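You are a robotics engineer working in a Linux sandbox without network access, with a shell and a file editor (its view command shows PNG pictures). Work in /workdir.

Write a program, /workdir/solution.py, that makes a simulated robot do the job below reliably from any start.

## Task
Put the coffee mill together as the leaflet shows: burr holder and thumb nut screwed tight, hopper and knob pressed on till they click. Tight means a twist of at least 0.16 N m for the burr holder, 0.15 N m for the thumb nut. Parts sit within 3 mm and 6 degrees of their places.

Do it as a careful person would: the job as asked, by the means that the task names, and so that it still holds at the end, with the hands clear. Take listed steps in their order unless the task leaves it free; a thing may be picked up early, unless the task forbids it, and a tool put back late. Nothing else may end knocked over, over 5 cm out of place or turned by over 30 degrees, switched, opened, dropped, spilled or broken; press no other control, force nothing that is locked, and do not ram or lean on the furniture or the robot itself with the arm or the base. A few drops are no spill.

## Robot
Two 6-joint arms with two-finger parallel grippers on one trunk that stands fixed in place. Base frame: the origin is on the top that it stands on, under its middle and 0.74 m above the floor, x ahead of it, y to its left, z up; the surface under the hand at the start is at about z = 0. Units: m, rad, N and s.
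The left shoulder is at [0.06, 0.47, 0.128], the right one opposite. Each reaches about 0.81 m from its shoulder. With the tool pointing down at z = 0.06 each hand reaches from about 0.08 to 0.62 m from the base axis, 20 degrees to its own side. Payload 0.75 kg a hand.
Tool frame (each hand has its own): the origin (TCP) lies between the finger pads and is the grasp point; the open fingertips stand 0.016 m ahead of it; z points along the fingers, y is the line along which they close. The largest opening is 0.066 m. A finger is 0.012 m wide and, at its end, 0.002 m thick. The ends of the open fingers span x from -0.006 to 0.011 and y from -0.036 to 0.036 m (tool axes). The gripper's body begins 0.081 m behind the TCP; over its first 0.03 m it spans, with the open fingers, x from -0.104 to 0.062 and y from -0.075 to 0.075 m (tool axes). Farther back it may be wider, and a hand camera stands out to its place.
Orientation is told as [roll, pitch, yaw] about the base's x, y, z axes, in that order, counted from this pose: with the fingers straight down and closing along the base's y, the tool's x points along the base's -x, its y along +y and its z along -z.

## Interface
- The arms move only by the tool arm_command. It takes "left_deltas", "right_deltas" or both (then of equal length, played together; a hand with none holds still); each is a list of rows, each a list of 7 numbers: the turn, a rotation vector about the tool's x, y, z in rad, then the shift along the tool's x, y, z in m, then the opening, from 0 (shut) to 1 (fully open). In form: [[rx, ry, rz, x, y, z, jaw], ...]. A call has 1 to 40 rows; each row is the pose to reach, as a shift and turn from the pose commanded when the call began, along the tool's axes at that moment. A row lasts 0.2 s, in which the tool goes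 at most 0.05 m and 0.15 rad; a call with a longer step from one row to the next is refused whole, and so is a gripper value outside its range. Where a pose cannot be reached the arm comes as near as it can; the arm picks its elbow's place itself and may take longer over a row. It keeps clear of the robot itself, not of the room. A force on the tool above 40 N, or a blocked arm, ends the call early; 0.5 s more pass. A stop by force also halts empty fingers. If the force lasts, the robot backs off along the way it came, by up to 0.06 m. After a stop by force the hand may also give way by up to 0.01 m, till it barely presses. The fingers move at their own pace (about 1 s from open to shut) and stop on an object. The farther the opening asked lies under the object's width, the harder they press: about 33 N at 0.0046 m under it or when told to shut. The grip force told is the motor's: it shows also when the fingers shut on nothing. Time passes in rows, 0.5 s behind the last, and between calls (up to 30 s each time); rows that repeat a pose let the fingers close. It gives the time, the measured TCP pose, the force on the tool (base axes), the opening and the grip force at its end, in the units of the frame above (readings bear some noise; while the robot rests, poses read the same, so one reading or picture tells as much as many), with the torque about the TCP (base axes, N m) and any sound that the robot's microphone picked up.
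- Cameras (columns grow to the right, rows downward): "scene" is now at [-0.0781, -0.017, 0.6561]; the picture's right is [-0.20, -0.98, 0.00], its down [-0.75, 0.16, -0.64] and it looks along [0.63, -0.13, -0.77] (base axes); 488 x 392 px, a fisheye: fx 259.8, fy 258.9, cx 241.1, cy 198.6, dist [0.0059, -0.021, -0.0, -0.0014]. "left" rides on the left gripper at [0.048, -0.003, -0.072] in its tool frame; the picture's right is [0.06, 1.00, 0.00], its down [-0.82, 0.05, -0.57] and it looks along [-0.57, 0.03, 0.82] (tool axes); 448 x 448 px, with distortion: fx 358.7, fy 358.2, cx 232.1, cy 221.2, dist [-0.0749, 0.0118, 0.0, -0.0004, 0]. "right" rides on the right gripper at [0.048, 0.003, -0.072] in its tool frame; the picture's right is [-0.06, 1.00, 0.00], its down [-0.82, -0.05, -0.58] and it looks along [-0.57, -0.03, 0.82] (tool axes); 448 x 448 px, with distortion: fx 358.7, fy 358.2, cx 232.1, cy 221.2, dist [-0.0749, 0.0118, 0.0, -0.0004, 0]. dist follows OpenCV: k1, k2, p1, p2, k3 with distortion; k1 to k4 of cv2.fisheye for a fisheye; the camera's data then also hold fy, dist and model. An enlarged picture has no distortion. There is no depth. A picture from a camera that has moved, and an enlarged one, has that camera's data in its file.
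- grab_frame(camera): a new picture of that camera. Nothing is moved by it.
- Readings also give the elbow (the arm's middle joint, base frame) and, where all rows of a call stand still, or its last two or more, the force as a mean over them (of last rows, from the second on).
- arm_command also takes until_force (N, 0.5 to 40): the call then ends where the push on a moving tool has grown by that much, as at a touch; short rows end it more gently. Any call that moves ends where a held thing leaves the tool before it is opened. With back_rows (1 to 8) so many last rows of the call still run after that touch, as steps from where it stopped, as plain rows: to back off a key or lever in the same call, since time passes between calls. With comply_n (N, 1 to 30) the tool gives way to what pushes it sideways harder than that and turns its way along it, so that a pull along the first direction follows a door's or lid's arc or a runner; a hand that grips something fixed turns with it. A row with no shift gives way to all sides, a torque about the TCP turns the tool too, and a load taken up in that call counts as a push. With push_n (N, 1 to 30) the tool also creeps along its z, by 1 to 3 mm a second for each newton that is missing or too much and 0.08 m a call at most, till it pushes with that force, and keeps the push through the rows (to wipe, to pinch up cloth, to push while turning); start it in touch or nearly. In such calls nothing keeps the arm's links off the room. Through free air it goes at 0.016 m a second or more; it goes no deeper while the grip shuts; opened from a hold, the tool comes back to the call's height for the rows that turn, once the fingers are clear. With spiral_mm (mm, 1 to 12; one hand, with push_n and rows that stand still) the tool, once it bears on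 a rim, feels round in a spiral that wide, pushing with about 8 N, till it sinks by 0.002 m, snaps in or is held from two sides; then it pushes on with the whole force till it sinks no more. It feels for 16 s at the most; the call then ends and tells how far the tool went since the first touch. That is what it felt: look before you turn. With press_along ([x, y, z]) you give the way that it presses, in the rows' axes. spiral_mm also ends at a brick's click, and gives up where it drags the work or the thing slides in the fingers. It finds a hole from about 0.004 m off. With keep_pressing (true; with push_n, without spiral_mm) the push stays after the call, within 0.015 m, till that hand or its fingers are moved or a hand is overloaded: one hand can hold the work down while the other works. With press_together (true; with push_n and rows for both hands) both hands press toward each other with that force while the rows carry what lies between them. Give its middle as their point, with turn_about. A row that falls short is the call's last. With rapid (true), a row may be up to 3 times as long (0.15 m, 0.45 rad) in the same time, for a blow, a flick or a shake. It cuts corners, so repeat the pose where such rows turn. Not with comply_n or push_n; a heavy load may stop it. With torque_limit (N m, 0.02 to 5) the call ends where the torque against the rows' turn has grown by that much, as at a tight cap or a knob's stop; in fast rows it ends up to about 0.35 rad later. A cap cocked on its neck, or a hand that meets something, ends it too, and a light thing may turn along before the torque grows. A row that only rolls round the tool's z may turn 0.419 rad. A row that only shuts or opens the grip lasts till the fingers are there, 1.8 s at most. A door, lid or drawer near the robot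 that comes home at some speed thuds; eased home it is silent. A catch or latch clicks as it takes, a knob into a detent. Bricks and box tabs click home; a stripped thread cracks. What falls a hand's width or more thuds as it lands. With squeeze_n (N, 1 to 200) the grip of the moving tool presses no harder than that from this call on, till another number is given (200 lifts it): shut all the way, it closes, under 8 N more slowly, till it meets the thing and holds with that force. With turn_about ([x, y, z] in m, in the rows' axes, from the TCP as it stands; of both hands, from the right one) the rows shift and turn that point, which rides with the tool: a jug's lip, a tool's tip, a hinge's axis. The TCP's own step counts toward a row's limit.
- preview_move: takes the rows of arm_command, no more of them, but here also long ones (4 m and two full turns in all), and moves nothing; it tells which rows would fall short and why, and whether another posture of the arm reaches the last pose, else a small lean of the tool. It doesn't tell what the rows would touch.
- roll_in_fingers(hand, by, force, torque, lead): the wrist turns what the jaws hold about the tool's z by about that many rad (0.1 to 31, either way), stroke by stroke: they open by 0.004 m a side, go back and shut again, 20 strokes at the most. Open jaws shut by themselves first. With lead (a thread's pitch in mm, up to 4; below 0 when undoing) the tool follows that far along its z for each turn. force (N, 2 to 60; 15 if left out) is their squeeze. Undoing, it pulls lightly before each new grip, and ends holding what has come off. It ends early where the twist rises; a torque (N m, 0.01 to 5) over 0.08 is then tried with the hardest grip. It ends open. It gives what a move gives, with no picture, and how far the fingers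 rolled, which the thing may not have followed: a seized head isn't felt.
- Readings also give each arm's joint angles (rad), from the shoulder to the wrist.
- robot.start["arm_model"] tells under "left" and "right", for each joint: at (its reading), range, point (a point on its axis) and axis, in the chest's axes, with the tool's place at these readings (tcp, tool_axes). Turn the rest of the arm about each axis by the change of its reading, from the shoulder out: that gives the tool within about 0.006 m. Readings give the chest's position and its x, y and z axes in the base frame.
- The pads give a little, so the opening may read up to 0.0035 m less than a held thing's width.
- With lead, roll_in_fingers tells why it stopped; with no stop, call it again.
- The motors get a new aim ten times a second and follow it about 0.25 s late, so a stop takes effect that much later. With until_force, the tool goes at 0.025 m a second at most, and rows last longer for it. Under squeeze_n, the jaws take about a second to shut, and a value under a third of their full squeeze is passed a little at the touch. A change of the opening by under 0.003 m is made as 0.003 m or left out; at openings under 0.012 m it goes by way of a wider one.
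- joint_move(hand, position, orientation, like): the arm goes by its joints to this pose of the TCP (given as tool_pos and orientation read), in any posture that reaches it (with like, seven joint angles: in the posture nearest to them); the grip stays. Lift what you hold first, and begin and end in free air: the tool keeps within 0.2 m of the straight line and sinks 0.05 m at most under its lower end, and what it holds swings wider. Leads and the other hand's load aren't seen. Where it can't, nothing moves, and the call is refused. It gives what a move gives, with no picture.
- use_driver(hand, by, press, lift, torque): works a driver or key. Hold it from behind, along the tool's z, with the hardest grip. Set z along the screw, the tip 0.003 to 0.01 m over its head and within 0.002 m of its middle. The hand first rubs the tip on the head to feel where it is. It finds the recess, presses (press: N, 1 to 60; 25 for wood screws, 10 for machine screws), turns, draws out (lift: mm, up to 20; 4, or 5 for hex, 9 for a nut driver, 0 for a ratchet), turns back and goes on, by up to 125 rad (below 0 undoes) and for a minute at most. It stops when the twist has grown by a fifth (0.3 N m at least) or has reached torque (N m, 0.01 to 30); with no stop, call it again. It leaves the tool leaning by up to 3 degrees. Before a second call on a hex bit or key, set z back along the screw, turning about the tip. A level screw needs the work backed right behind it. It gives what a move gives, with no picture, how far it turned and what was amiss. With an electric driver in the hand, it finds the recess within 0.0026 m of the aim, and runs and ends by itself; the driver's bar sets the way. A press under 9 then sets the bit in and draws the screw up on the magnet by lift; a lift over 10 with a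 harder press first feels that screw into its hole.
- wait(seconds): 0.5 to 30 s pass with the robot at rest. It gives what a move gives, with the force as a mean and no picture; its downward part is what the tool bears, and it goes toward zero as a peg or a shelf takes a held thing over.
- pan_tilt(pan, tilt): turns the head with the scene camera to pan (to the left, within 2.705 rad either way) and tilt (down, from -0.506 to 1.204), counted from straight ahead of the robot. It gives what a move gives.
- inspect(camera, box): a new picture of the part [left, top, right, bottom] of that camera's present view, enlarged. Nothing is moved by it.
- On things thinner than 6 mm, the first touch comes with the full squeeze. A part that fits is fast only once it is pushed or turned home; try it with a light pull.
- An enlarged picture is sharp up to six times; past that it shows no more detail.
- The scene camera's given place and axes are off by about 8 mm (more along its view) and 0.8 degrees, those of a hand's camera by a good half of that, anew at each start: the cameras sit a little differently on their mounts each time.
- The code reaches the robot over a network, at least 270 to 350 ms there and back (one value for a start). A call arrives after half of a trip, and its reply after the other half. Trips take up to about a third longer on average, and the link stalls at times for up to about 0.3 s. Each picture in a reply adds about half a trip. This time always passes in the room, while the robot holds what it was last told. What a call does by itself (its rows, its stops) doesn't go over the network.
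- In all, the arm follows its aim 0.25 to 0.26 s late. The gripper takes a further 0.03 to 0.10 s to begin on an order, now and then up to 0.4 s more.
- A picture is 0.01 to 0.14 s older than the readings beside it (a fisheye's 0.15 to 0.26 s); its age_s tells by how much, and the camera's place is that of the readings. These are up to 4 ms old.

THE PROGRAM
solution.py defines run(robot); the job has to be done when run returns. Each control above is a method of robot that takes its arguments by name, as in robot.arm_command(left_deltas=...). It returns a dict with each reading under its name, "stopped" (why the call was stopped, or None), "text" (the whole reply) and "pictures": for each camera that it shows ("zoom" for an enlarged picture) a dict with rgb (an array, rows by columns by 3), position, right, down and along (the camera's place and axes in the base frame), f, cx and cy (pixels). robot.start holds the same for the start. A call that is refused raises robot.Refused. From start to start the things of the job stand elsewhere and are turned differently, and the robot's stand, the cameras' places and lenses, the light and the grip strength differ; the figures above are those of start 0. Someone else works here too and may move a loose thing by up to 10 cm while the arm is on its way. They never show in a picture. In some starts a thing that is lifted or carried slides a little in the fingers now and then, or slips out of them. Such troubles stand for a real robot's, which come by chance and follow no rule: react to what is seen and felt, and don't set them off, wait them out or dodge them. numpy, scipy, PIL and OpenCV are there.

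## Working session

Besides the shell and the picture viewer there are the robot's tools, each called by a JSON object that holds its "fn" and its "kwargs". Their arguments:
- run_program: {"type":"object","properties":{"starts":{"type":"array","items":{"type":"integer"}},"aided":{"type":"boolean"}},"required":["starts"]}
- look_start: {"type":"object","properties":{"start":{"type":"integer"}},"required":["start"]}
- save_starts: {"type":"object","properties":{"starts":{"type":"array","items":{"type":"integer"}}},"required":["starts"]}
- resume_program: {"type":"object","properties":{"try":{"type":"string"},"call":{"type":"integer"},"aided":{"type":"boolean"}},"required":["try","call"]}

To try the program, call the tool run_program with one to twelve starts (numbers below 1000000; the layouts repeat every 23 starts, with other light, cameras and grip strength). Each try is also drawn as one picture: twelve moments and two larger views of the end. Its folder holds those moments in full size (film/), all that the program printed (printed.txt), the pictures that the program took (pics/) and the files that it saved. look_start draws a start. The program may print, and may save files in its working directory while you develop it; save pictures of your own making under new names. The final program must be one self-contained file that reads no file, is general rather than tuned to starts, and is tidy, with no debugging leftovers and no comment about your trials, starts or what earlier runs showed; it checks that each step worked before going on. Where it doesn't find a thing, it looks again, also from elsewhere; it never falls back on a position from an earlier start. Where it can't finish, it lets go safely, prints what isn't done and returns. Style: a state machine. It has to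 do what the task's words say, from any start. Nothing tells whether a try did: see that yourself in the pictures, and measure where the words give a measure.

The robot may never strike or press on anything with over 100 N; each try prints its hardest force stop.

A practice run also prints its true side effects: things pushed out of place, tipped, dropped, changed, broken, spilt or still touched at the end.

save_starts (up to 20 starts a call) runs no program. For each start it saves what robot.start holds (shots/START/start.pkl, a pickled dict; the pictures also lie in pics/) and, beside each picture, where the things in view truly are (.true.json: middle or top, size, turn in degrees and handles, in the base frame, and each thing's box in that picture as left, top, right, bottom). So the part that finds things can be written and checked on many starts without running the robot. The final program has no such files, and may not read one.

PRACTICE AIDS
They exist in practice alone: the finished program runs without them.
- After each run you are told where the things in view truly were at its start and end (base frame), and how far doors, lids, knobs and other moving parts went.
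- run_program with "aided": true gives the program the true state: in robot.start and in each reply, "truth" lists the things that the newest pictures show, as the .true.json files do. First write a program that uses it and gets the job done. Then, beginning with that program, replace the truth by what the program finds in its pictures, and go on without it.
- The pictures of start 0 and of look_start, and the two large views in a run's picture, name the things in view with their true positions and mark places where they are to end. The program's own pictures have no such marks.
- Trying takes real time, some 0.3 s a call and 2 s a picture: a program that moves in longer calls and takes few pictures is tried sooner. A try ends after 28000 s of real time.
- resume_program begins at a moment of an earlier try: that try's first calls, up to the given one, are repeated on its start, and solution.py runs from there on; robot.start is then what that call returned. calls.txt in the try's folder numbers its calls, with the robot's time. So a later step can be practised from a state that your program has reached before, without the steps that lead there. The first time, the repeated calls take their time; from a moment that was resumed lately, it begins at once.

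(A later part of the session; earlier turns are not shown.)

```bash
cd /workdir; wc -l src/*; ls runs | tail -30
```

```text
  109 src/10_geometry.py
  145 src/20_shapes.py
  353 src/30_belief.py
  276 src/40_arm.py
  410 src/50_bench.py
  177 src/60_finder.py
  491 src/70_job.py
 1961 total
040_start110
040_start111
040_start112
040_start113
040_start114
040_start115
040_start116
040_start117
040_start118
040_start119
040_start120
040_start121
041_start111
041_start122
041_start123
041_start124
041_start125
041_start126
041_start127
041_start128
041_start129
041_start130
041_start131
041_start132
042_start2
042_start3
042_start4
042_start5
042_start8
042_start9
```

```bash
cd /workdir; cat src/70_job.py
```

```text
# --------------------------------------------------------------- the job

@dataclass
class Thread:
    pitch: float  # mm
    push: float  # N, while it runs
    hold: float  # N, while it is tightened; this keeps the jar from turning on the table
    opening: float  # mm, between the strokes


THREADS = {'holder': Thread(4, 13, 26, 62), 'nut': Thread(1, 2, 2, 36)}
SEAT_TWIST, TIGHT_TWIST = 0.18, 0.23
TOUCH = 18  # N, more than the joints' friction shows
MOST_SETBACKS = 12
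PIN = np.array([SPECS['knob'].x * MM, 0, 0])
State = Enum('State', 'START SEARCH CALIBRATE PREPARE PICK INSERT CHECK FASTEN FINISH '
                      'RECOVER EXAMINE SET_DOWN GIVE_UP END')
CARRYING = State.SET_DOWN, State.INSERT


class Job:
    """The state machine. Each state is a method that gives the next state or raises Trouble."""

    def __init__(self, robot):
        self.bench = Bench(robot)
        self.finder, self.link, self.parts = Finder(self.bench), self.bench.link, self.bench.parts
        self.to_do, self.uncalibrated = list(self.parts.values()), list(self.bench.arms)
        self.worker, self.helper = self.bench.arms
        self.state, self.failed, self.setbacks, self.grip, self.fastened = State.START, None, 0, None, False

    @property
    def part(self):
        return self.to_do[0]

    def run(self):
        while self.state is not State.END:
            dev_state(self)  #DEV
            try:
                self.state = getattr(self, self.state.name.lower())()
            except (Trouble, ArithmeticError, LookupError, ValueError) as trouble:
                dev_trace(trouble)  #DEV
                self.state = self.retry(State.RECOVER, trouble)

    def retry(self, state, reason):
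        """Goes on with this state after a setback, unless there have been too many."""
        print(f'{self.state.name.lower()}: {reason}')
        dev_log(self.bench, 'TROUBLE', reason)  #DEV
        self.setbacks += 1
        if self.state is State.GIVE_UP:
            return State.END
        if self.state is not State.RECOVER:
            self.failed = self.state
        return state if self.setbacks <= MOST_SETBACKS else State.GIVE_UP

    # States

    def start(self):
        """Takes the hands out of the head's view and finds the trays."""
        for arm in self.bench.arms:
            arm.swing(arm.q)
        for arm in self.bench.arms:
            self.bench.rest(arm)
        if self.finder.head is None:
            self.finder.aim_head()
        self.finder.find_trays()
        return State.SEARCH

    def search(self):
        """Finds the loose parts."""
        for arm in self.bench.arms:
            self.bench.rest(arm)
        self.finder.survey()
        if self.part.shape is None:
            self.finder.scout(self.part)
        if self.part.shape is None:
            self.part.upset = True
            raise Trouble(f'the {self.part.name} is nowhere to be seen')
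        return State.CALIBRATE if self.uncalibrated else State.EXAMINE if self.part.upset else State.PREPARE

    def calibrate(self):
        """Learns where each hand and its camera truly are, then picks the place to build the mill."""
        bench = self.bench
        while self.uncalibrated:
            arm = self.uncalibrated[0]
            bench.calibrate_camera(arm)
            known = [part for part in bench.loose_parts() if part.shape]
            nearest = min(known, key=lambda part: np.linalg.norm(part.pose().p - arm.shoulder)).pose().p
            group = [part for part in known if np.linalg.norm(part.pose().p - nearest) < 0.16]
            group.sort(key=lambda part: -part.width)
            middle = np.mean([part.pose().p for part in group], 0)
            before, good_looks = bench.belief.snapshot(), 0
            for aside, down in ((0, 70), (-70, 60), (70, 60)):
                yaw = bearing(middle - arm.shoulder) + aside * DEG
                bench.travel(arm, bench.looking_pose(arm, middle, yaw, down * DEG, 0.26))
                good_looks += bool(bench.study(arm, group, 0.03))
            if good_looks < 2:
                bench.belief.restore(before)
                arm.loosen(JOINT_OFFSETS)
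                raise Trouble(f'the {arm.side} camera does not show the parts')
            bench.rest(arm)
            self.uncalibrated.pop(0)
        bench.rims = self.finder.rims()
        others = cKDTree(bench.obstacles(*(arm.tool for arm in bench.arms))[:, :2])
        spots = np.array([(x, y, 0) for x in (160, 155, 150, 145) for y in range(-30, 31, 10)]) * MM
        cost = np.linalg.norm(spots - (0.16, 0, 0), axis=1) + 5 * np.maximum(0.04 - others.query(spots[:, :2])[0], 0)
        bench.spot.place(None, Pose(p=spots[cost.argmin()]), slack())
        return State.PREPARE

    def prepare(self):
        """Chooses the hand for the part; the other one watches. Nut and knob need the crank where it can get at it."""
        bench, part = self.bench, self.part
        if part.shape is None:
            return State.SEARCH
        self.worker, self.grip = bench.plan_grip(part, [self.worker] if part.parent else bench.arms)
        self.helper, self.fastened = bench.other(self.worker), False
        bench.watch(self.helper)
        if part.name == 'nut' and part.parent is None:
            self.aim_crank(self.parts['crank'], bearing(self.helper.shoulder - self.parts['jar'].pose().p))
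        elif part.name == 'knob' and part.parent is None:
            self.aim_crank(self.parts['nut'], 0.0)
        return State.PICK

    def pick(self):
        """Goes over the part, makes sure that nothing has been moved, and takes it."""
        bench, arm, part = self.bench, self.worker, self.part
        known = [loose for loose in bench.loose_parts() if loose.shape]
        bench.hover(arm, part, self.grip)
        self.finder.review(arm.camera.look())
        gone = [loose.name for loose in known if loose.shape is None]
        if gone:
            return self.retry(State.SEARCH, f'not in its place any more: {", ".join(gone)}')
        self.grip = bench.plan_grip(part, [arm])[1]
        bench.hover(arm, part, self.grip)
        part.taken_at = part.pose() if part.parent is None else part.taken_at
        bench.take(arm, part, self.grip)
        part.attach(arm.tool, slack(1, 0.5, 0.8, 2))
        bench.study(arm, [part])
        return State.SET_DOWN if part.fallen() else State.INSERT

    def insert(self):
        """Carries the part to the mill, lines it up with both cameras and lowers it into its place."""
        bench, arm, part, spec = self.bench, self.worker, self.part, self.part.spec
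        bench.withdraw(arm)
        spin = self.choose_spin()
        bench.travel(arm, self.holding(spec.gates[0] * MM + 14 * MM, spin))
        part.loosen(slack(2, 2, 4, 4))
        if part.name == 'crank':
            part.base.loosen(slack(spin=15))
        if not self.look():
            return self.retry(State.SET_DOWN, f'the {part.name} has turned in the {arm.side} hand')
        self.link.heard = ''
        for gate in spec.gates:
            self.line_up((gate + 3) * MM, spin)
            if gate != spec.gates[-1]:
                self.lower((gate - 3) * MM, spin)
        for height in between(np.array(spec.gates[-1] + 3.0), np.array(spec.rest - 0.5), 5.5)[1:]:
            spin = self.lower(height * MM, spin)
        bench.let_go(arm, part.base)
        part.loosen(slack(0, 1.5, 6 if part.name == 'crank' else 1.5))
        bench.withdraw(arm)
        return State.CHECK

    def check(self):
        """Looks how the part sits, and decides whether to take it again, fasten it or go on."""
        part, spec = self.part, self.part.spec
        if part.parent is not part.base:
            return State.PREPARE
        if not self.look():
            part.forget()
            raise Trouble(f'the {part.name} is not on the mill')
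        if spec.period:
            self.bench.find_spin(self.worker.camera.look(part.cloud(), 6 * MM), part)
        seating = part.seating()
        height, aside = seating.p[2] / MM, np.linalg.norm(seating.p[:2]) / MM
        dev_log(self.bench, 'SEATING', part.name, self.fastened, ps(seating))  #DEV
        amiss = aside > spec.stray or height > spec.rest + 3.5 or seating.lean > spec.sag * DEG
        if amiss and not self.fastened:
            return self.retry(State.PREPARE, f'the {part.name} does not sit right')
        if self.fastened and height > spec.seat + 2.5:
            self.fastened = False
            raise Trouble(f'the {part.name} stands {height - spec.seat:.1f} mm over its seat')
        if spec.seat < spec.rest and not self.fastened:
            return State.FASTEN
        self.note_fitted(self.to_do.pop(0))
        self.setbacks, self.fastened = 0, False
        return State.PREPARE if self.to_do else State.FINISH

    def fasten(self):
        {'holder': self.screw, 'hopper': self.press_hopper, 'nut': self.screw_nut, 'knob': self.pinch_knob}[
            self.part.name]()
        self.fastened = True
        return State.CHECK

    def recover(self):
        """Frees the hands after a setback and looks for the mill; only a part being carried stays in the fingers."""
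        bench = self.bench
        for arm in (self.worker, self.helper):
            if arm.load and self.failed not in CARRYING:
                bench.let_go(arm, arm.load.base)
            elif not arm.load:
                arm.open(FULL_OPENING if arm.is_level() or not self.to_do else max(arm.width, self.part.spec.opening * MM))
            bench.withdraw(arm)
        if self.uncalibrated:
            return State.START
        bench.watch(self.helper)
        if bench.mill() and not bench.study(self.helper, bench.mill()):
            self.finder.find_mill(self.helper)
        if self.worker.load:
            return self.failed
        if self.failed is State.INSERT and not self.part.shape and np.linalg.norm(self.part.seating().p[:2]) < 0.02:
            # It has slipped out right over its place, and may have fallen into it.
            self.part.found(self.part.over_place(self.part.spec.rest * MM, self.part.seating().yaw), slack())
            self.part.attach(self.part.base, slack(2, 5, 4, 10))
        return State.CHECK if self.to_do else State.FINISH

    def examine(self):
        """Has a close look at a part that may have fallen over, to tell how it lies."""
        part, middle = self.part, self.part.cloud().mean(0)
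        arm = min(self.bench.arms, key=lambda arm: np.linalg.norm(middle - arm.shoulder))
        part.forget()
        self.finder.peer(arm, middle, 0.1, len(part.not_at) % 2 * 40 * DEG)
        if part.shape is None:
            part.not_at.append(middle)
            return self.retry(State.SEARCH, f'the {part.name} is not where it seemed to be')
        return State.PREPARE

    def set_down(self):
        """Lays the held part in the yard; if it has been taken aslant there, it is tipped up by a quarter turn."""
        bench, arm, part = self.bench, self.worker, self.part
        pitch = -np.arcsin(self.grip.R[2, 0])
        turned = abs(pitch) < 0.1 and self.grip.R[0, 0] > 0
        tool = bench.yard(arm, part) @ hand_pose((0, 0, 0), np.pi * turned, TIP_TO if pitch < -0.1 else pitch)

        def over_table(cloud, clear):
            return tool.shifted((clear - tool.world(cloud)[:, 2].min()) * UP)

        arm.go(bench.raised(arm, arm.tool.pose(), 0.03), step=0.01, push=0)
        bench.travel(arm, over_table(bench.moving_cloud(arm), 0.05))
        part.loosen(slack(2, 2, 4, 4))
        if bench.study(arm, [part]):
            arm.go(over_table(bench.moving_cloud(arm), 6 * MM))
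            goal = over_table(bench.moving_cloud(arm), -1 * MM)
        else:
            goal = over_table(arm.tool.shape.cloud, 3 * MM)
        arm.go(goal, step=0.004, push=0, until_force=TOUCH)
        dev_log(bench, 'set down', ps(part.pose()), dev_force(bench, arm))  #DEV
        part.upset = True
        bench.let_go(arm, None)
        bench.withdraw(arm)
        return self.retry(State.EXAMINE, f'the {part.name} has to be taken anew')

    def finish(self):
        """Takes the hands away and has a last look at the whole mill."""
        outer = [self.parts[name] for name in ('hopper', 'holder', 'crank', 'nut', 'knob')]
        seen = set()
        for arm in (self.helper, self.worker):
            self.bench.watch(arm)
            seen.update(self.bench.study(arm, outer))
        for arm in self.bench.arms:
            self.bench.rest(arm)
        missing = [part.name for part in outer if part not in seen]
        print(f'Not seen in place at the end: {", ".join(missing)}' if missing else 'The mill is put together.')
        return State.END

    def give_up(self):
        """Says what is left to do, puts a held part back and takes the hands away."""
        print('Not done:', ', '.join(part.name for part in self.to_do) or 'the last look')
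        bench, arm = self.bench, self.worker
        if arm.load and self.failed in CARRYING:
            goal = arm.load.taken_at @ arm.load.value.inverse()
            bench.withdraw(arm)
            bench.travel(arm, bench.raised(arm, goal, 0.04))
            arm.go(goal, step=0.008, push=0)
        if arm.load:
            bench.let_go(arm, None)
        for arm in (self.worker, self.helper):
            bench.withdraw(arm)
            bench.rest(arm)
        return State.END

    # Putting a part on

    def look(self):
        """Looks at the part and at what it goes on with both hands' cameras; tells whether the part was seen."""
        marks = self.marks()
        seen = {part for arm in (self.helper, self.worker) for part in self.bench.study(arm, marks + [self.part])}
        if marks and seen.isdisjoint(marks):
            raise Trouble('the mill is not in its place')
        return self.part in seen

    def marks(self):
        return [self.parts[name] for name in self.part.spec.marks]

    def holding(self, height, spin):
        """The tool's pose that holds the part at this height over its place."""
        return self.part.over_place(height, spin) @ self.part.value.inverse()

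    def choose_spin(self):
        """The part's turn on its base at which the hand's camera looks across the helper's view."""
        spec, arm = self.part.spec, self.worker
        spins = np.arange(0, 360, spec.key or 15) * DEG
        for spin in sorted(spins, key=lambda s: self.holding(0, s).R[0, 0]):
            if arm.reaches(*(self.holding(z * MM, spin) for z in (spec.gates[0] + 16, spec.seat)), roll=ROLL_RANGE - 0.2):
                return spin
        raise Trouble(f'the {arm.side} hand cannot bring the {self.part.name} to the mill')

    def line_up(self, height, spin):
        for attempt in range(7):
            self.worker.go(self.holding(height, spin), step=0.01)
            self.worker.settle(self.holding(height, spin), 0.5 * MM)
            self.look()
            seating = self.part.seating()
            dev_log(self.bench, 'line_up', round(height / MM), ps(seating), 'want', round(spin / DEG))  #DEV
            error = max(np.linalg.norm(seating.p[:2]) / (0.45 * MM), abs(seating.p[2] - height) / (1.5 * MM),
                        seating.lean / (1.2 * DEG), abs(wrap(seating.yaw - spin)) / (2 * DEG) * bool(self.part.spec.key))
            if error < 1 + 0.25 * attempt:
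                return
        raise Trouble(f'the {self.part.name} will not line up')

    def lower(self, height, spin):
        """Lowers the part and gives its spin there. A ring that bears on the rim is turned till its lugs sink in."""
        arm, part, tries = self.worker, self.part, [(spin, 0), (spin, 2)]
        if part.name == 'ring' and height < part.spec.gates[-1] * MM:
            way = np.copysign(DEG, arm.rolled)
            tries = [(spin + way * angle, 0) for angle in (0, 0, -10, -20, *range(0, 180, 10))]
        for spin, push in tries:
            arm.go(self.holding(height, spin), step=0.003, push=push)
            self.bench.study(self.helper, self.marks() + [part])
            dev_log(self.bench, 'lower', round(height / MM, 1), ps(part.seating()), dev_force(self.bench, arm))  #DEV
            if part.seating().p[2] < height + 3.5 * MM:
                return spin
        raise Trouble(f'the {part.name} does not go in')

    def note_fitted(self, part):
        """A fitted part sits true on its base; only the jar may stand anywhere, and the crank sags at first."""
        seating = part.seating()
        across, lean = {'jar': (100, 0.05), 'spindle': (0.3, 0.5), 'crank': (0.3, 20)}.get(part.name, (0.2, 0.2))
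        part.tie(Pose(seating.upright().R, np.array([part.spec.x, 0, part.spec.seat]) * MM), slack(across, 0.1, lean, 90))
        part.fitted = True

    # Fastening

    def grip_for_turning(self, part, angle):
        """The wrist's roll and the grip on a part of the mill from which it can best be turned clockwise by angle."""
        arm = self.worker
        options = [(arm.angles_for(part.stance() @ grip), grip) for grip in map(part.grip, part.spins(5))]
        options = [(arm.roll_sign * q[5], grip) for q, grip in options if q is not None and abs(q[5]) < ROLL_RANGE]
        if not options:
            raise Trouble(f'the {arm.side} hand cannot reach the {part.name}')
        return min(options, key=lambda option: abs(option[0] + angle / 2))

    def take_on_mill(self, part, grip):
        self.bench.hover(self.worker, part, grip, 0.02)
        self.bench.take(self.worker, part, grip)

    def aim_crank(self, handle, heading):
        """Turns the spindle, by the crank's hub or by the nut, till the crank points this way."""
        bench, arm, crank, spindle = self.bench, self.worker, self.parts['crank'], self.parts['spindle']
        for _ in range(3):
            angle = wrap(crank.pose().yaw - heading)
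            if abs(angle) < 7 * DEG:
                return
            self.take_on_mill(handle, self.grip_for_turning(handle, angle)[1])
            before = arm.rolled
            arm.roll(np.clip(before + angle, -ROLL_RANGE, ROLL_RANGE) - before, 0.15, 0.12)
            spindle.nudge([0, 0, 0, 0, 0, before - arm.rolled])
            spindle.loosen(slack(0, 0, 1, 3))
            bench.let_go(arm, spindle)
            self.note_fitted(handle)
            crank.loosen(slack(0, 0.3, 2))
            bench.withdraw(arm)
            for eye in (self.helper, arm):
                bench.study(eye, [self.parts['hopper'], crank])
        raise Trouble('the crank does not turn')

    def screw(self):
        """Screws the part down stroke by stroke till the twist rises at its seat, and tightens it."""
        bench, arm, part, thread = self.bench, self.worker, self.part, THREADS[self.part.name]
        self.take_on_mill(part, self.grip_for_turning(part, 2 * ROLL_RANGE)[1])
        for _ in range(int((part.spec.rest - part.spec.seat) / thread.pitch) + 6):
            turns_left, before = (part.seating().p[2] / MM - part.spec.seat) / thread.pitch, arm.rolled
            arm.press(thread.push)
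            seated = arm.roll(ROLL_RANGE - 0.1 - before, 0.3 if turns_left > 2 else 0.08, SEAT_TWIST)
            dev_log(bench, 'stroke', seated, round(turns_left, 2), round(arm.rolled - before, 2), dev_force(bench, arm))  #DEV
            tight = seated and self.tighten(thread)
            turned = arm.rolled - before
            part.nudge([0, 0, -np.clip(turned / (2 * np.pi), 0, max(turns_left, 0)) * thread.pitch * MM, 0, 0, -turned])
            part.loosen(slack(spin=10 if seated else 2))
            self.parts['jar'].loosen(slack(3 if seated else 1))
            self.parts['spindle'].loosen(slack(0, 0, 0.5, 6 if seated else 3))
            bench.let_go(arm, part.base, thread.opening * MM)
            if tight:
                return bench.withdraw(arm)
            roll, grip = self.grip_for_turning(part, 2 * ROLL_RANGE)
            arm.roll(roll - arm.rolled)
            if not self.look():
                raise Trouble(f'the {part.name} is not on its thread')
            dev_log(bench, 'regrip', ps(part.seating()))  #DEV
            bench.shut_on(arm, part, grip)
        raise Trouble(f'the {part.name} does not come tight')

    def tighten(self, thread):
        """Turns on very slowly; tells whether the part has held more than the twist that makes it tight."""
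        arm = self.worker
        room = min(0.6, ROLL_RANGE + 0.05 - arm.rolled)
        if room < 0.1:
            return False
        arm.press(thread.hold)
        before = arm.rolled  #DEV
        tight = arm.roll(room, 0.02, TIGHT_TWIST)
        dev_log(self.bench, 'tighten', tight, round(arm.rolled - before, 3), dev_force(self.bench, arm))  #DEV
        return tight

    def press_hopper(self):
        """Presses on the hopper's rim with the fingertips, harder and harder, till it clicks."""
        arm, part = self.worker, self.part

        def on_rim(clear):
            return hand_pose(part.pose().world((part.height + clear + TIP) * UP), self.setbacks * 0.7 % np.pi)

        arm.open(52 * MM)
        arm.go(on_rim(4 * MM))
        self.look()
        arm.settle(on_rim(2 * MM))
        arm.go(on_rim(-0.5 * MM), step=0.002, push=0)
        for force in (8, 16, 19, 22, 25, 28, 31, 34):
            if not self.clicked():
                arm.press(force)
                dev_log(self.bench, 'press', force, dev_force(self.bench, arm), self.link.heard)  #DEV
        arm.press(0)
        self.bench.withdraw(arm)
        if not self.clicked():
            raise Trouble('the hopper has not clicked')

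    def clicked(self):
        return 'snap' in self.link.heard or 'click' in self.link.heard

    def reach_crank(self, pose_at, opening, parts):
        """Brings the helper's level fingers to the crank's end; pose_at gives their pose so far short of it."""
        arm = self.helper
        arm.jaw = opening / FULL_OPENING
        self.bench.move(arm, pose_at(0.06))
        seen = self.bench.study(arm, parts)
        for short in (0.04, 0.032):
            arm.go(pose_at(short))
            seen += self.bench.study(arm, parts)
        if self.parts['crank'] not in seen:
            raise Trouble(f'the {arm.side} camera does not show the crank')
        arm.go(pose_at(0), step=0.008)
        self.bench.study(arm, parts)
        arm.settle(pose_at(0), 1 * MM)
        dev_miss(self.bench, arm, pose_at(0), 'level')  #DEV

    def screw_nut(self):
        """The helper's fingers stand on both sides of the crank's end, so that the spindle cannot turn along."""
        crank = self.parts['crank']

        def beside_disc(short):
            out = crank.pose().yaw
            return level_pose(crank.pose().world(PIN + 8 * MM * UP) + short * level(out), out + np.pi, 0)

        self.reach_crank(beside_disc, 36 * MM, [self.parts['hopper'], crank])
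        self.screw()
        self.helper.open(FULL_OPENING)
        self.bench.withdraw(self.helper)
        crank.loosen(slack(0, 0.5, 3))
        self.bench.watch(self.helper)

    def pinch_knob(self):
        """The helper squeezes knob and crank together between its fingers, which puts no load on the mill."""
        crank, knob, arm = self.parts['crank'], self.part, self.helper

        def round_knob(short):
            out = crank.pose().yaw + arm.sign * np.pi / 2
            middle = crank.pose().world(PIN + (knob.spec.seat * MM + knob.height + 1 * MM) / 2 * UP)
            return level_pose(middle + (short + 5 * MM) * level(out), out + np.pi, arm.sign * np.pi / 2)

        self.bench.rest(self.worker)
        self.reach_crank(round_knob, FULL_OPENING, [crank, knob])
        arm.open(0)
        dev_log(self.bench, 'pinch', arm.width, self.link.heard)  #DEV
        arm.open(FULL_OPENING)
        self.bench.withdraw(arm)
        knob.loosen(slack(0.3, 2, 1))
        self.bench.watch(self.worker)
        if not self.clicked():
            raise Trouble('the knob has not clicked')


def run(robot):
    Job(robot).run()
```

```bash
cd /workdir; python3 dev/build.py "DEV['resume']=('042_start2',186,'INSERT')" && ls runs/042_start2 | head -40; cat dev/build.py; tail -40 runs/042_start2/log.txt
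```

```text
2058 lines
calls.txt
cp_0000_START_jar.pkl
cp_0007_SEARCH_jar.pkl
cp_0017_CALIBRATE_jar.pkl
cp_0033_PREPARE_jar.pkl
cp_0034_PICK_jar.pkl
cp_0042_INSERT_jar.pkl
cp_0064_CHECK_jar.pkl
cp_0066_PREPARE_holder.pkl
cp_0067_PICK_holder.pkl
cp_0075_INSERT_holder.pkl
cp_0095_CHECK_holder.pkl
cp_0098_FASTEN_holder.pkl
cp_0125_CHECK_holder.pkl
cp_0128_PREPARE_spindle.pkl
cp_0129_PICK_spindle.pkl
cp_0138_INSERT_spindle.pkl
cp_0142_RECOVER_spindle.pkl
cp_0154_INSERT_spindle.pkl
cp_0173_CHECK_spindle.pkl
cp_0176_PREPARE_ring.pkl
cp_0177_PICK_ring.pkl
cp_0186_INSERT_ring.pkl
cp_0219_RECOVER_ring.pkl
cp_0223_INSERT_ring.pkl
cp_0244_RECOVER_ring.pkl
cp_0247_INSERT_ring.pkl
cp_0291_RECOVER_ring.pkl
cp_0294_INSERT_ring.pkl
cp_0324_RECOVER_ring.pkl
cp_0328_INSERT_ring.pkl
cp_0357_RECOVER_ring.pkl
cp_0360_INSERT_ring.pkl
cp_0380_RECOVER_ring.pkl
cp_0383_INSERT_ring.pkl
cp_0410_RECOVER_ring.pkl
cp_0413_INSERT_ring.pkl
cp_0438_RECOVER_ring.pkl
cp_0441_INSERT_ring.pkl
cp_0478_RECOVER_ring.pkl
"""build.py [exp.py]  -> solution.py (dev build with hooks);  build.py final -> clean build"""
import sys,glob,re
final=len(sys.argv)>1 and sys.argv[1]=='final'
parts=[open(f).read() for f in sorted(glob.glob('/workdir/src/[0-9]*.py'))]
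s=''.join(parts)
if final:
    s=''.join(l for l in s.splitlines(True) if '#DEV' not in l)
    s=re.sub(r'\n{4,}','\n\n\n',s).rstrip()+'\n'
else:
    s+='\n'+open('/workdir/dev/hooks.py').read()
    for a in sys.argv[1:]:
        s+='\n'+(open(a).read() if a.endswith('.py') else a+'\n')
compile(s,'solution.py','exec')
open('/workdir/solution.py','w').write(s)
print(len(s.splitlines()),'lines')
[560 1037.2]     v246_l holder:0.71 spindle:0.82 ring:0.95
[560 1037.2] line_up 32 [-0.1, -0.5, 31.2] lean [0.1, 0.3] yaw 179.9 want 180
[562 1040.9]     v247_r holder:0.73 spindle:0.73 ring:0.77
[562 1040.9] lower 26.8 [-0.1, -0.0, 29.3] lean [0.1, -0.3] yaw 179.8 F [0.1, 0.0, 1.0] T [0.02, -0.01, 0.01]
[564 1043.9]     v248_r holder:0.72 spindle:0.83 ring:0.74
[564 1043.9] lower 21.7 [-0.1, 0.5, 29.2] lean [0.1, -0.7] yaw 179.8 F [0.4, -2.1, 6.7] T [0.1, 0.09, -0.01]
[566 1046.9]     v249_r holder:0.74 spindle:0.87 ring:0.77
[566 1046.9] lower 21.7 [-0.2, 0.8, 29.3] lean [0.2, -0.9] yaw 179.7 F [0.0, -3.7, 11.9] T [0.19, 0.08, -0.03]
[566 1046.9] TROUBLE the ring does not go in
[566 1046.9] STATE RECOVER ring left cpu 219
[569 1052.7]     v250_r jar:0.00/169 holder:0.76 spindle:0.77 | jar:0.85 holder:0.00 spindle:0.84 gain 0.03
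[569 1052.7] STATE INSERT ring left cpu 220
[569 1052.7] travel left 1 3.0 [161.2, -2.4, 202.6] lean [4.8, 2.2] yaw -160.1
[571 1056.3]     v251_r holder:0.77 spindle:0.77 ring:0.86
[572 1056.3]     v252_l holder:0.73 spindle:0.78 ring:0.91
[576 1063.8]     v253_r holder:0.78 spindle:0.78 ring:0.82
[577 1063.8]     v254_l holder:0.73 spindle:0.78 ring:0.94
[577 1063.8] line_up 103 [-0.2, -0.3, 102.9] lean [-0.1, -0.1] yaw 179.9 want 180
[579 1067.5]     v255_r holder:0.76 spindle:0.76 ring:0.66/140 | holder:0.77 spindle:0.79 ring:0.81 gain 0.06!
[579 1067.5] lower 97.0 [-0.0, 0.8, 96.0] lean [0.3, -2.0] yaw 179.6 F [0.7, -0.1, -1.1] T [0.0, 0.05, 0.03]
[582 1074.5]     v256_r holder:0.70 spindle:0.66/51 ring:0.69 | holder:0.73 spindle:0.81 ring:0.85 gain 0.10!
[583 1074.5]     v257_l holder:0.74 spindle:0.71 ring:0.92
[583 1074.5] line_up 32 [-0.4, -1.5, 32.8] lean [-0.0, 2.3] yaw -180.0 want 180
[588 1084.7]     v258_r holder:0.66/293 spindle:0.75 ring:0.87 | holder:0.67 spindle:0.88 ring:0.87 gain 0.03
[589 1084.7]     v259_l holder:0.74 spindle:0.74 ring:0.96
[589 1084.7] line_up 32 [0.7, -0.2, 31.9] lean [-0.2, 0.2] yaw 179.9 want 180
[593 1092.3]     v260_r holder:0.68/292 spindle:0.73 ring:0.82 | holder:0.71 spindle:0.84 ring:0.84 gain 0.04!
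[594 1092.3]     v261_l holder:0.70 spindle:0.78 ring:0.96
[594 1092.3] line_up 32 [-0.2, 0.3, 31.6] lean [0.1, 0.1] yaw 179.8 want 180
[596 1097.6]     v262_r holder:0.75 spindle:0.76 ring:0.79
[596 1097.6] lower 26.8 [-0.1, 0.6, 29.4] lean [0.1, -0.1] yaw 180.0 F [-1.0, -0.5, 2.4] T [0.06, -0.05, 0.01]
[598 1100.5]     v263_r holder:0.73 ring:0.78
[598 1100.5] lower 21.7 [-0.3, 1.3, 29.4] lean [0.2, -0.5] yaw 179.9 F [-1.5, -1.0, 7.5] T [0.09, 0.1, 0.0]
[600 1103.4]     v264_r holder:0.74 spindle:0.87 ring:0.77
[600 1103.4] lower 21.7 [-0.3, 1.4, 29.4] lean [0.2, -0.9] yaw 179.8 F [-0.4, -2.8, 13.4] T [0.28, 0.09, 0.01]
[600 1103.4] TROUBLE the ring does not go in
[600 1103.4] STATE GIVE_UP ring left cpu 232
[601 1108.0] travel left 2 5.0 [373.2, 177.8, 73.6] lean [5.1, -0.5] yaw 168.9
[606 1122.7] travel left 1 5.0 [320.0, 300.0, 250.0] lean [0.0, 0.0] yaw 145.6
[607 1127.4] travel right 1 5.0 [320.0, -300.0, 250.0] lean [0.0, 0.0] yaw -145.6
```

{"fn": "resume_program", "kwargs": {"try": "042_start2", "call": 186, "aided": true}}

```text
start 2: the program ran to its end; ended at 1288 s after 412 calls; force stops 0; side effects: none; picture: runs/043_start2/film.png
truly, at the start (base frame, m): coffee mill jar middle [0.295, -0.132, 0.036], turned 67.0 degrees; mill spindle middle [0.403, -0.272, 0.045], turned 73.0 degrees; ring burr middle [0.372, 0.181, 0.015], turned 142.0 degrees; mill crank middle [0.305, -0.294, 0.017], turned -103.0 degrees; burr holder middle [0.323, 0.071, 0.019], turned 112.0 degrees; mill hopper middle [0.373, -0.357, 0.029], turned 73.0 degrees; thumb nut middle [0.407, 0.102, 0.013], turned 112.0 degrees; crank knob middle [0.286, 0.153, 0.021], turned 112.0 degrees; dish tray middle [0.346, 0.125, 0.006], turned -68.0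 degrees; dish tray middle [0.345, -0.306, 0.006], turned -107.0 degrees; leaflet middle [0.592, -0.2, 0.133], turned -86.0 degrees
truly, at the end (base frame, m): coffee mill jar middle [0.161, 0.001, 0.036], turned 7.0 degrees; mill spindle middle [0.162, 0.001, 0.118], turned 174.0 degrees; ring burr middle [0.161, 0.001, 0.087], turned 142.0 degrees; mill crank middle [0.203, 0.001, 0.147], turned 0.0 degrees; burr holder middle [0.161, 0.001, 0.074], turned -37.0 degrees; mill hopper middle [0.161, 0.001, 0.102], turned 63.0 degrees; thumb nut middle [0.163, 0.001, 0.156], turned 150.0 degrees; crank knob middle [0.243, 0.001, 0.156], turned 142.0 degrees; dish tray middle [0.345, -0.306, 0.006], turned -107.0 degrees; dish tray middle [0.346, 0.125, 0.006], turned -68.0 degrees; leaflet middle [0.592, -0.2, 0.133], turned -86.0 degrees; checked tea towel middle [0.309, 0.545, 0.021], its own corners [[0.298, 0.549, 0.001], [0.382, 0.611, 0.001], [0.266, 0.634, 0.001], [0.289, 0.378, 0.001]], 29% lying open
The mill is put together.
```

```bash
cd /workdir; head -70 runs/043_start2/log.txt; grep -n TROUBLE runs/043_start2/log.txt
```

```text
[186  429.0] STATE INSERT ring left cpu 1
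[187  431.6] travel left 2 3.0 [160.8, 1.6, 202.4] lean [0.2, 0.1] yaw -160.6
[189  437.9]     v079_r holder:0.77 spindle:0.72 ring:0.87
[190  437.9]     v080_l holder:0.73 ring:0.93
[195  446.8]     v081_r holder:0.78 spindle:0.70 ring:0.67/136 | holder:0.77 spindle:0.69 ring:0.87 gain 0.05!
[196  446.8]     v082_l holder:0.74 spindle:0.80 ring:0.93
[196  446.8] line_up 103 [-0.2, 0.7, 102.1] lean [-0.0, -0.3] yaw 179.9 want 180
[198  451.5]     v083_r holder:0.76 spindle:0.75 ring:0.82
[199  451.5]     v084_l holder:0.71 spindle:0.74 ring:0.93
[199  451.5] line_up 103 [0.1, -0.3, 103.3] lean [-0.1, 0.2] yaw 180.0 want 180
[201  455.3]     v085_r holder:0.76 spindle:0.76 ring:0.67/139 | holder:0.76 spindle:0.75 ring:0.73 gain 0.01
[201  455.3] lower 97.0 [0.4, -0.4, 96.2] lean [0.0, -0.3] yaw -179.8 F [0.2, -2.2, 0.2] T [0.09, 0.0, -0.01]
[205  464.1]     v086_r holder:0.72 spindle:0.74 ring:0.83
[206  464.1]     v087_l holder:0.76 spindle:0.78 ring:0.96
[206  464.1] line_up 32 [-0.4, -0.1, 31.9] lean [-0.1, 0.6] yaw -179.8 want 180
[208  468.1]     v088_r holder:0.74 spindle:0.82 ring:0.76
[208  468.1] lower 26.8 [-0.6, 0.5, 28.8] lean [0.1, -0.1] yaw 179.7 F [1.6, -4.6, 5.8] T [0.24, 0.04, 0.06]
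[210  471.0]     v089_r holder:0.71 spindle:0.78 ring:0.76
[210  471.0] lower 21.7 [-0.7, 0.6, 28.9] lean [0.3, -0.6] yaw 179.9 F [1.6, -2.1, 7.4] T [0.18, 0.18, 0.0]
[212  474.3]     v090_r holder:0.74 spindle:0.80 ring:0.76
[212  474.3] lower 21.7 [-0.7, 0.7, 28.8] lean [0.3, -0.8] yaw 179.7 F [1.0, -1.5, 7.0] T [0.17, 0.12, -0.04]
[214  477.3]     v091_r holder:0.76 spindle:0.76 ring:0.81
[214  477.3] lower 21.7 [-0.7, 1.1, 28.9] lean [0.5, -0.8] yaw -170.6 F [0.9, -0.6, 3.9] T [0.0, -0.05, -0.06]
[216  480.2]     v092_r holder:0.76 spindle:0.80 ring:0.84
[216  480.2] lower 21.7 [-1.0, 2.2, 28.9] lean [0.6, -1.0] yaw -160.2 F [0.0, -2.7, 5.7] T [-0.06, 0.05, -0.05]
[218  483.7]     v093_r holder:0.69 spindle:0.76 ring:0.79
[218  483.7] lower 21.7 [-0.6, 2.1, 29.1] lean [0.4, -0.8] yaw -179.7 F [-0.2, -0.9, 3.8] T [0.01, 0.12, 0.03]
[220  486.7]     v094_r holder:0.77 ring:0.68/158 | holder:0.77 ring:0.73 gain 0.02
[220  486.7] lower 21.7 [-0.8, 1.8, 29.1] lean [0.5, -0.8] yaw 170.3 F [-0.6, 1.2, 4.3] T [-0.14, 0.07, -0.04]
[222  490.4]     v095_r holder:0.77 ring:0.69
[222  490.4] lower 21.7 [-0.4, 1.5, 29.2] lean [0.3, -0.8] yaw 160.8 F [-0.1, 2.2, 4.4] T [-0.11, 0.07, 0.07]
[224  493.3]     v096_r holder:0.77 ring:0.62/91 | holder:0.76 ring:0.76 gain 0.04!
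[224  493.3] lower 21.7 [1.1, 1.1, 23.1] lean [-2.7, 0.0] yaw 150.2 F [-0.7, 4.2, -2.5] T [-0.14, -0.04, 0.01]
[226  497.1]     v097_r holder:0.75 ring:0.76
[226  497.1] lower 16.5 [0.5, 1.4, 18.3] lean [-0.1, -0.3] yaw 150.3 F [0.3, -5.3, 1.8] T [0.15, 0.15, 0.01]
[229  504.9] STATE CHECK ring left cpu 13
[230  504.9]     v098_r holder:0.76 spindle:0.76 ring:0.89
[231  504.9]     v099_l holder:0.80 spindle:0.69 ring:0.93
[232  504.9] SEATING ring False [0.6, -0.8, 17.4] lean [0.0, -0.4] yaw 150.8
[232  504.9] STATE PREPARE hopper left cpu 15
[232  504.9] travel left 2 5.0 [118.1, 166.7, 158.5] lean [6.9, -32.1] yaw 102.1
[233  514.0] STATE PICK hopper right cpu 15
[233  514.0] travel right 1 5.0 [371.4, -358.1, 110.3] lean [-0.0, -0.0] yaw -165.0
[235  518.5]     v100_r spin(ring):0/0.84/0.80 hopper:0.95
[237  521.2]     v101_r hopper:0.93
[239  524.8]     v102_r hopper:0.90
[239  524.8] miss grip right [0.26 0.01 0.33] [ 0.08 -0.07  0.02] F [0.2, -0.1, -0.8] T [0.03, 0.01, -0.06]
[240  527.0] width hopper 0.0578 28.1
[241  527.0]     v103_r hopper:0.92
[241  527.0] STATE INSERT hopper right cpu 17
[242  529.8] travel right 2 3.0 [162.1, 0.9, 219.5] lean [0.4, 0.3] yaw -176.6
[244  537.0]     v104_l holder:0.74 spindle:0.79 hopper:0.95
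[245  537.0]     v105_r holder:0.68/110 hopper:0.90 | holder:0.71 hopper:0.92 gain 0.02
[247  542.4]     v106_l holder:0.75 spindle:0.76 hopper:0.89
[248  542.4]     v107_r holder:0.69 hopper:0.89
[248  542.4] line_up 103 [-0.0, 0.3, 103.0] lean [0.1, 0.2] yaw -179.8 want 180
[250  546.1]     v108_l holder:0.73 spindle:0.77 hopper:0.89
[250  546.1] lower 97.0 [-0.3, -0.7, 95.4] lean [0.1, -0.3] yaw 179.9 F [-0.3, -1.0, -1.5] T [0.12, -0.01, 0.01]
[255  554.8]     v109_l holder:0.73 hopper:0.81
[256  554.8]     v110_r holder:0.00/100 spindle:0.75 hopper:0.93 | holder:0.61 spindle:0.88 hopper:0.94 gain 0.06!
[256  554.8] line_up 61 [-0.5, 0.1, 59.5] lean [-0.1, 0.2] yaw -177.9 want 180
[259  561.6]     v111_l holder:0.70 hopper:0.82
[260  561.6]     v112_r holder:0.61/98 spindle:0.79 hopper:0.88 | holder:0.64 spindle:0.81 hopper:0.93 gain 0.04
[260  561.6] line_up 61 [0.2, 0.2, 62.1] lean [-0.0, 0.4] yaw -179.6 want 180
[262  567.5]     v113_l holder:0.69 hopper:0.81
[262  567.5] lower 55.0 [0.3, -0.2, 53.3] lean [-0.2, 0.1] yaw 178.8 F [-1.1, -4.2, -3.6] T [0.09, -0.03, 0.02]
[264  570.4]     v114_l holder:0.65/261 hopper:0.80 | holder:0.70 hopper:0.83 gain 0.04!
[265  570.4]     v115_r holder:0.54/102 spindle:0.72 hopper:0.93 | holder:0.58 spindle:0.74 hopper:0.92 gain 0.01
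[265  570.4] line_up 36 [-0.6, -0.5, 35.5] lean [0.3, -0.3] yaw 179.8 want 180
[269  582.1]     v116_l holder:0.66/264 hopper:0.84 | holder:0.70 hopper:0.80 gain -0.00
```

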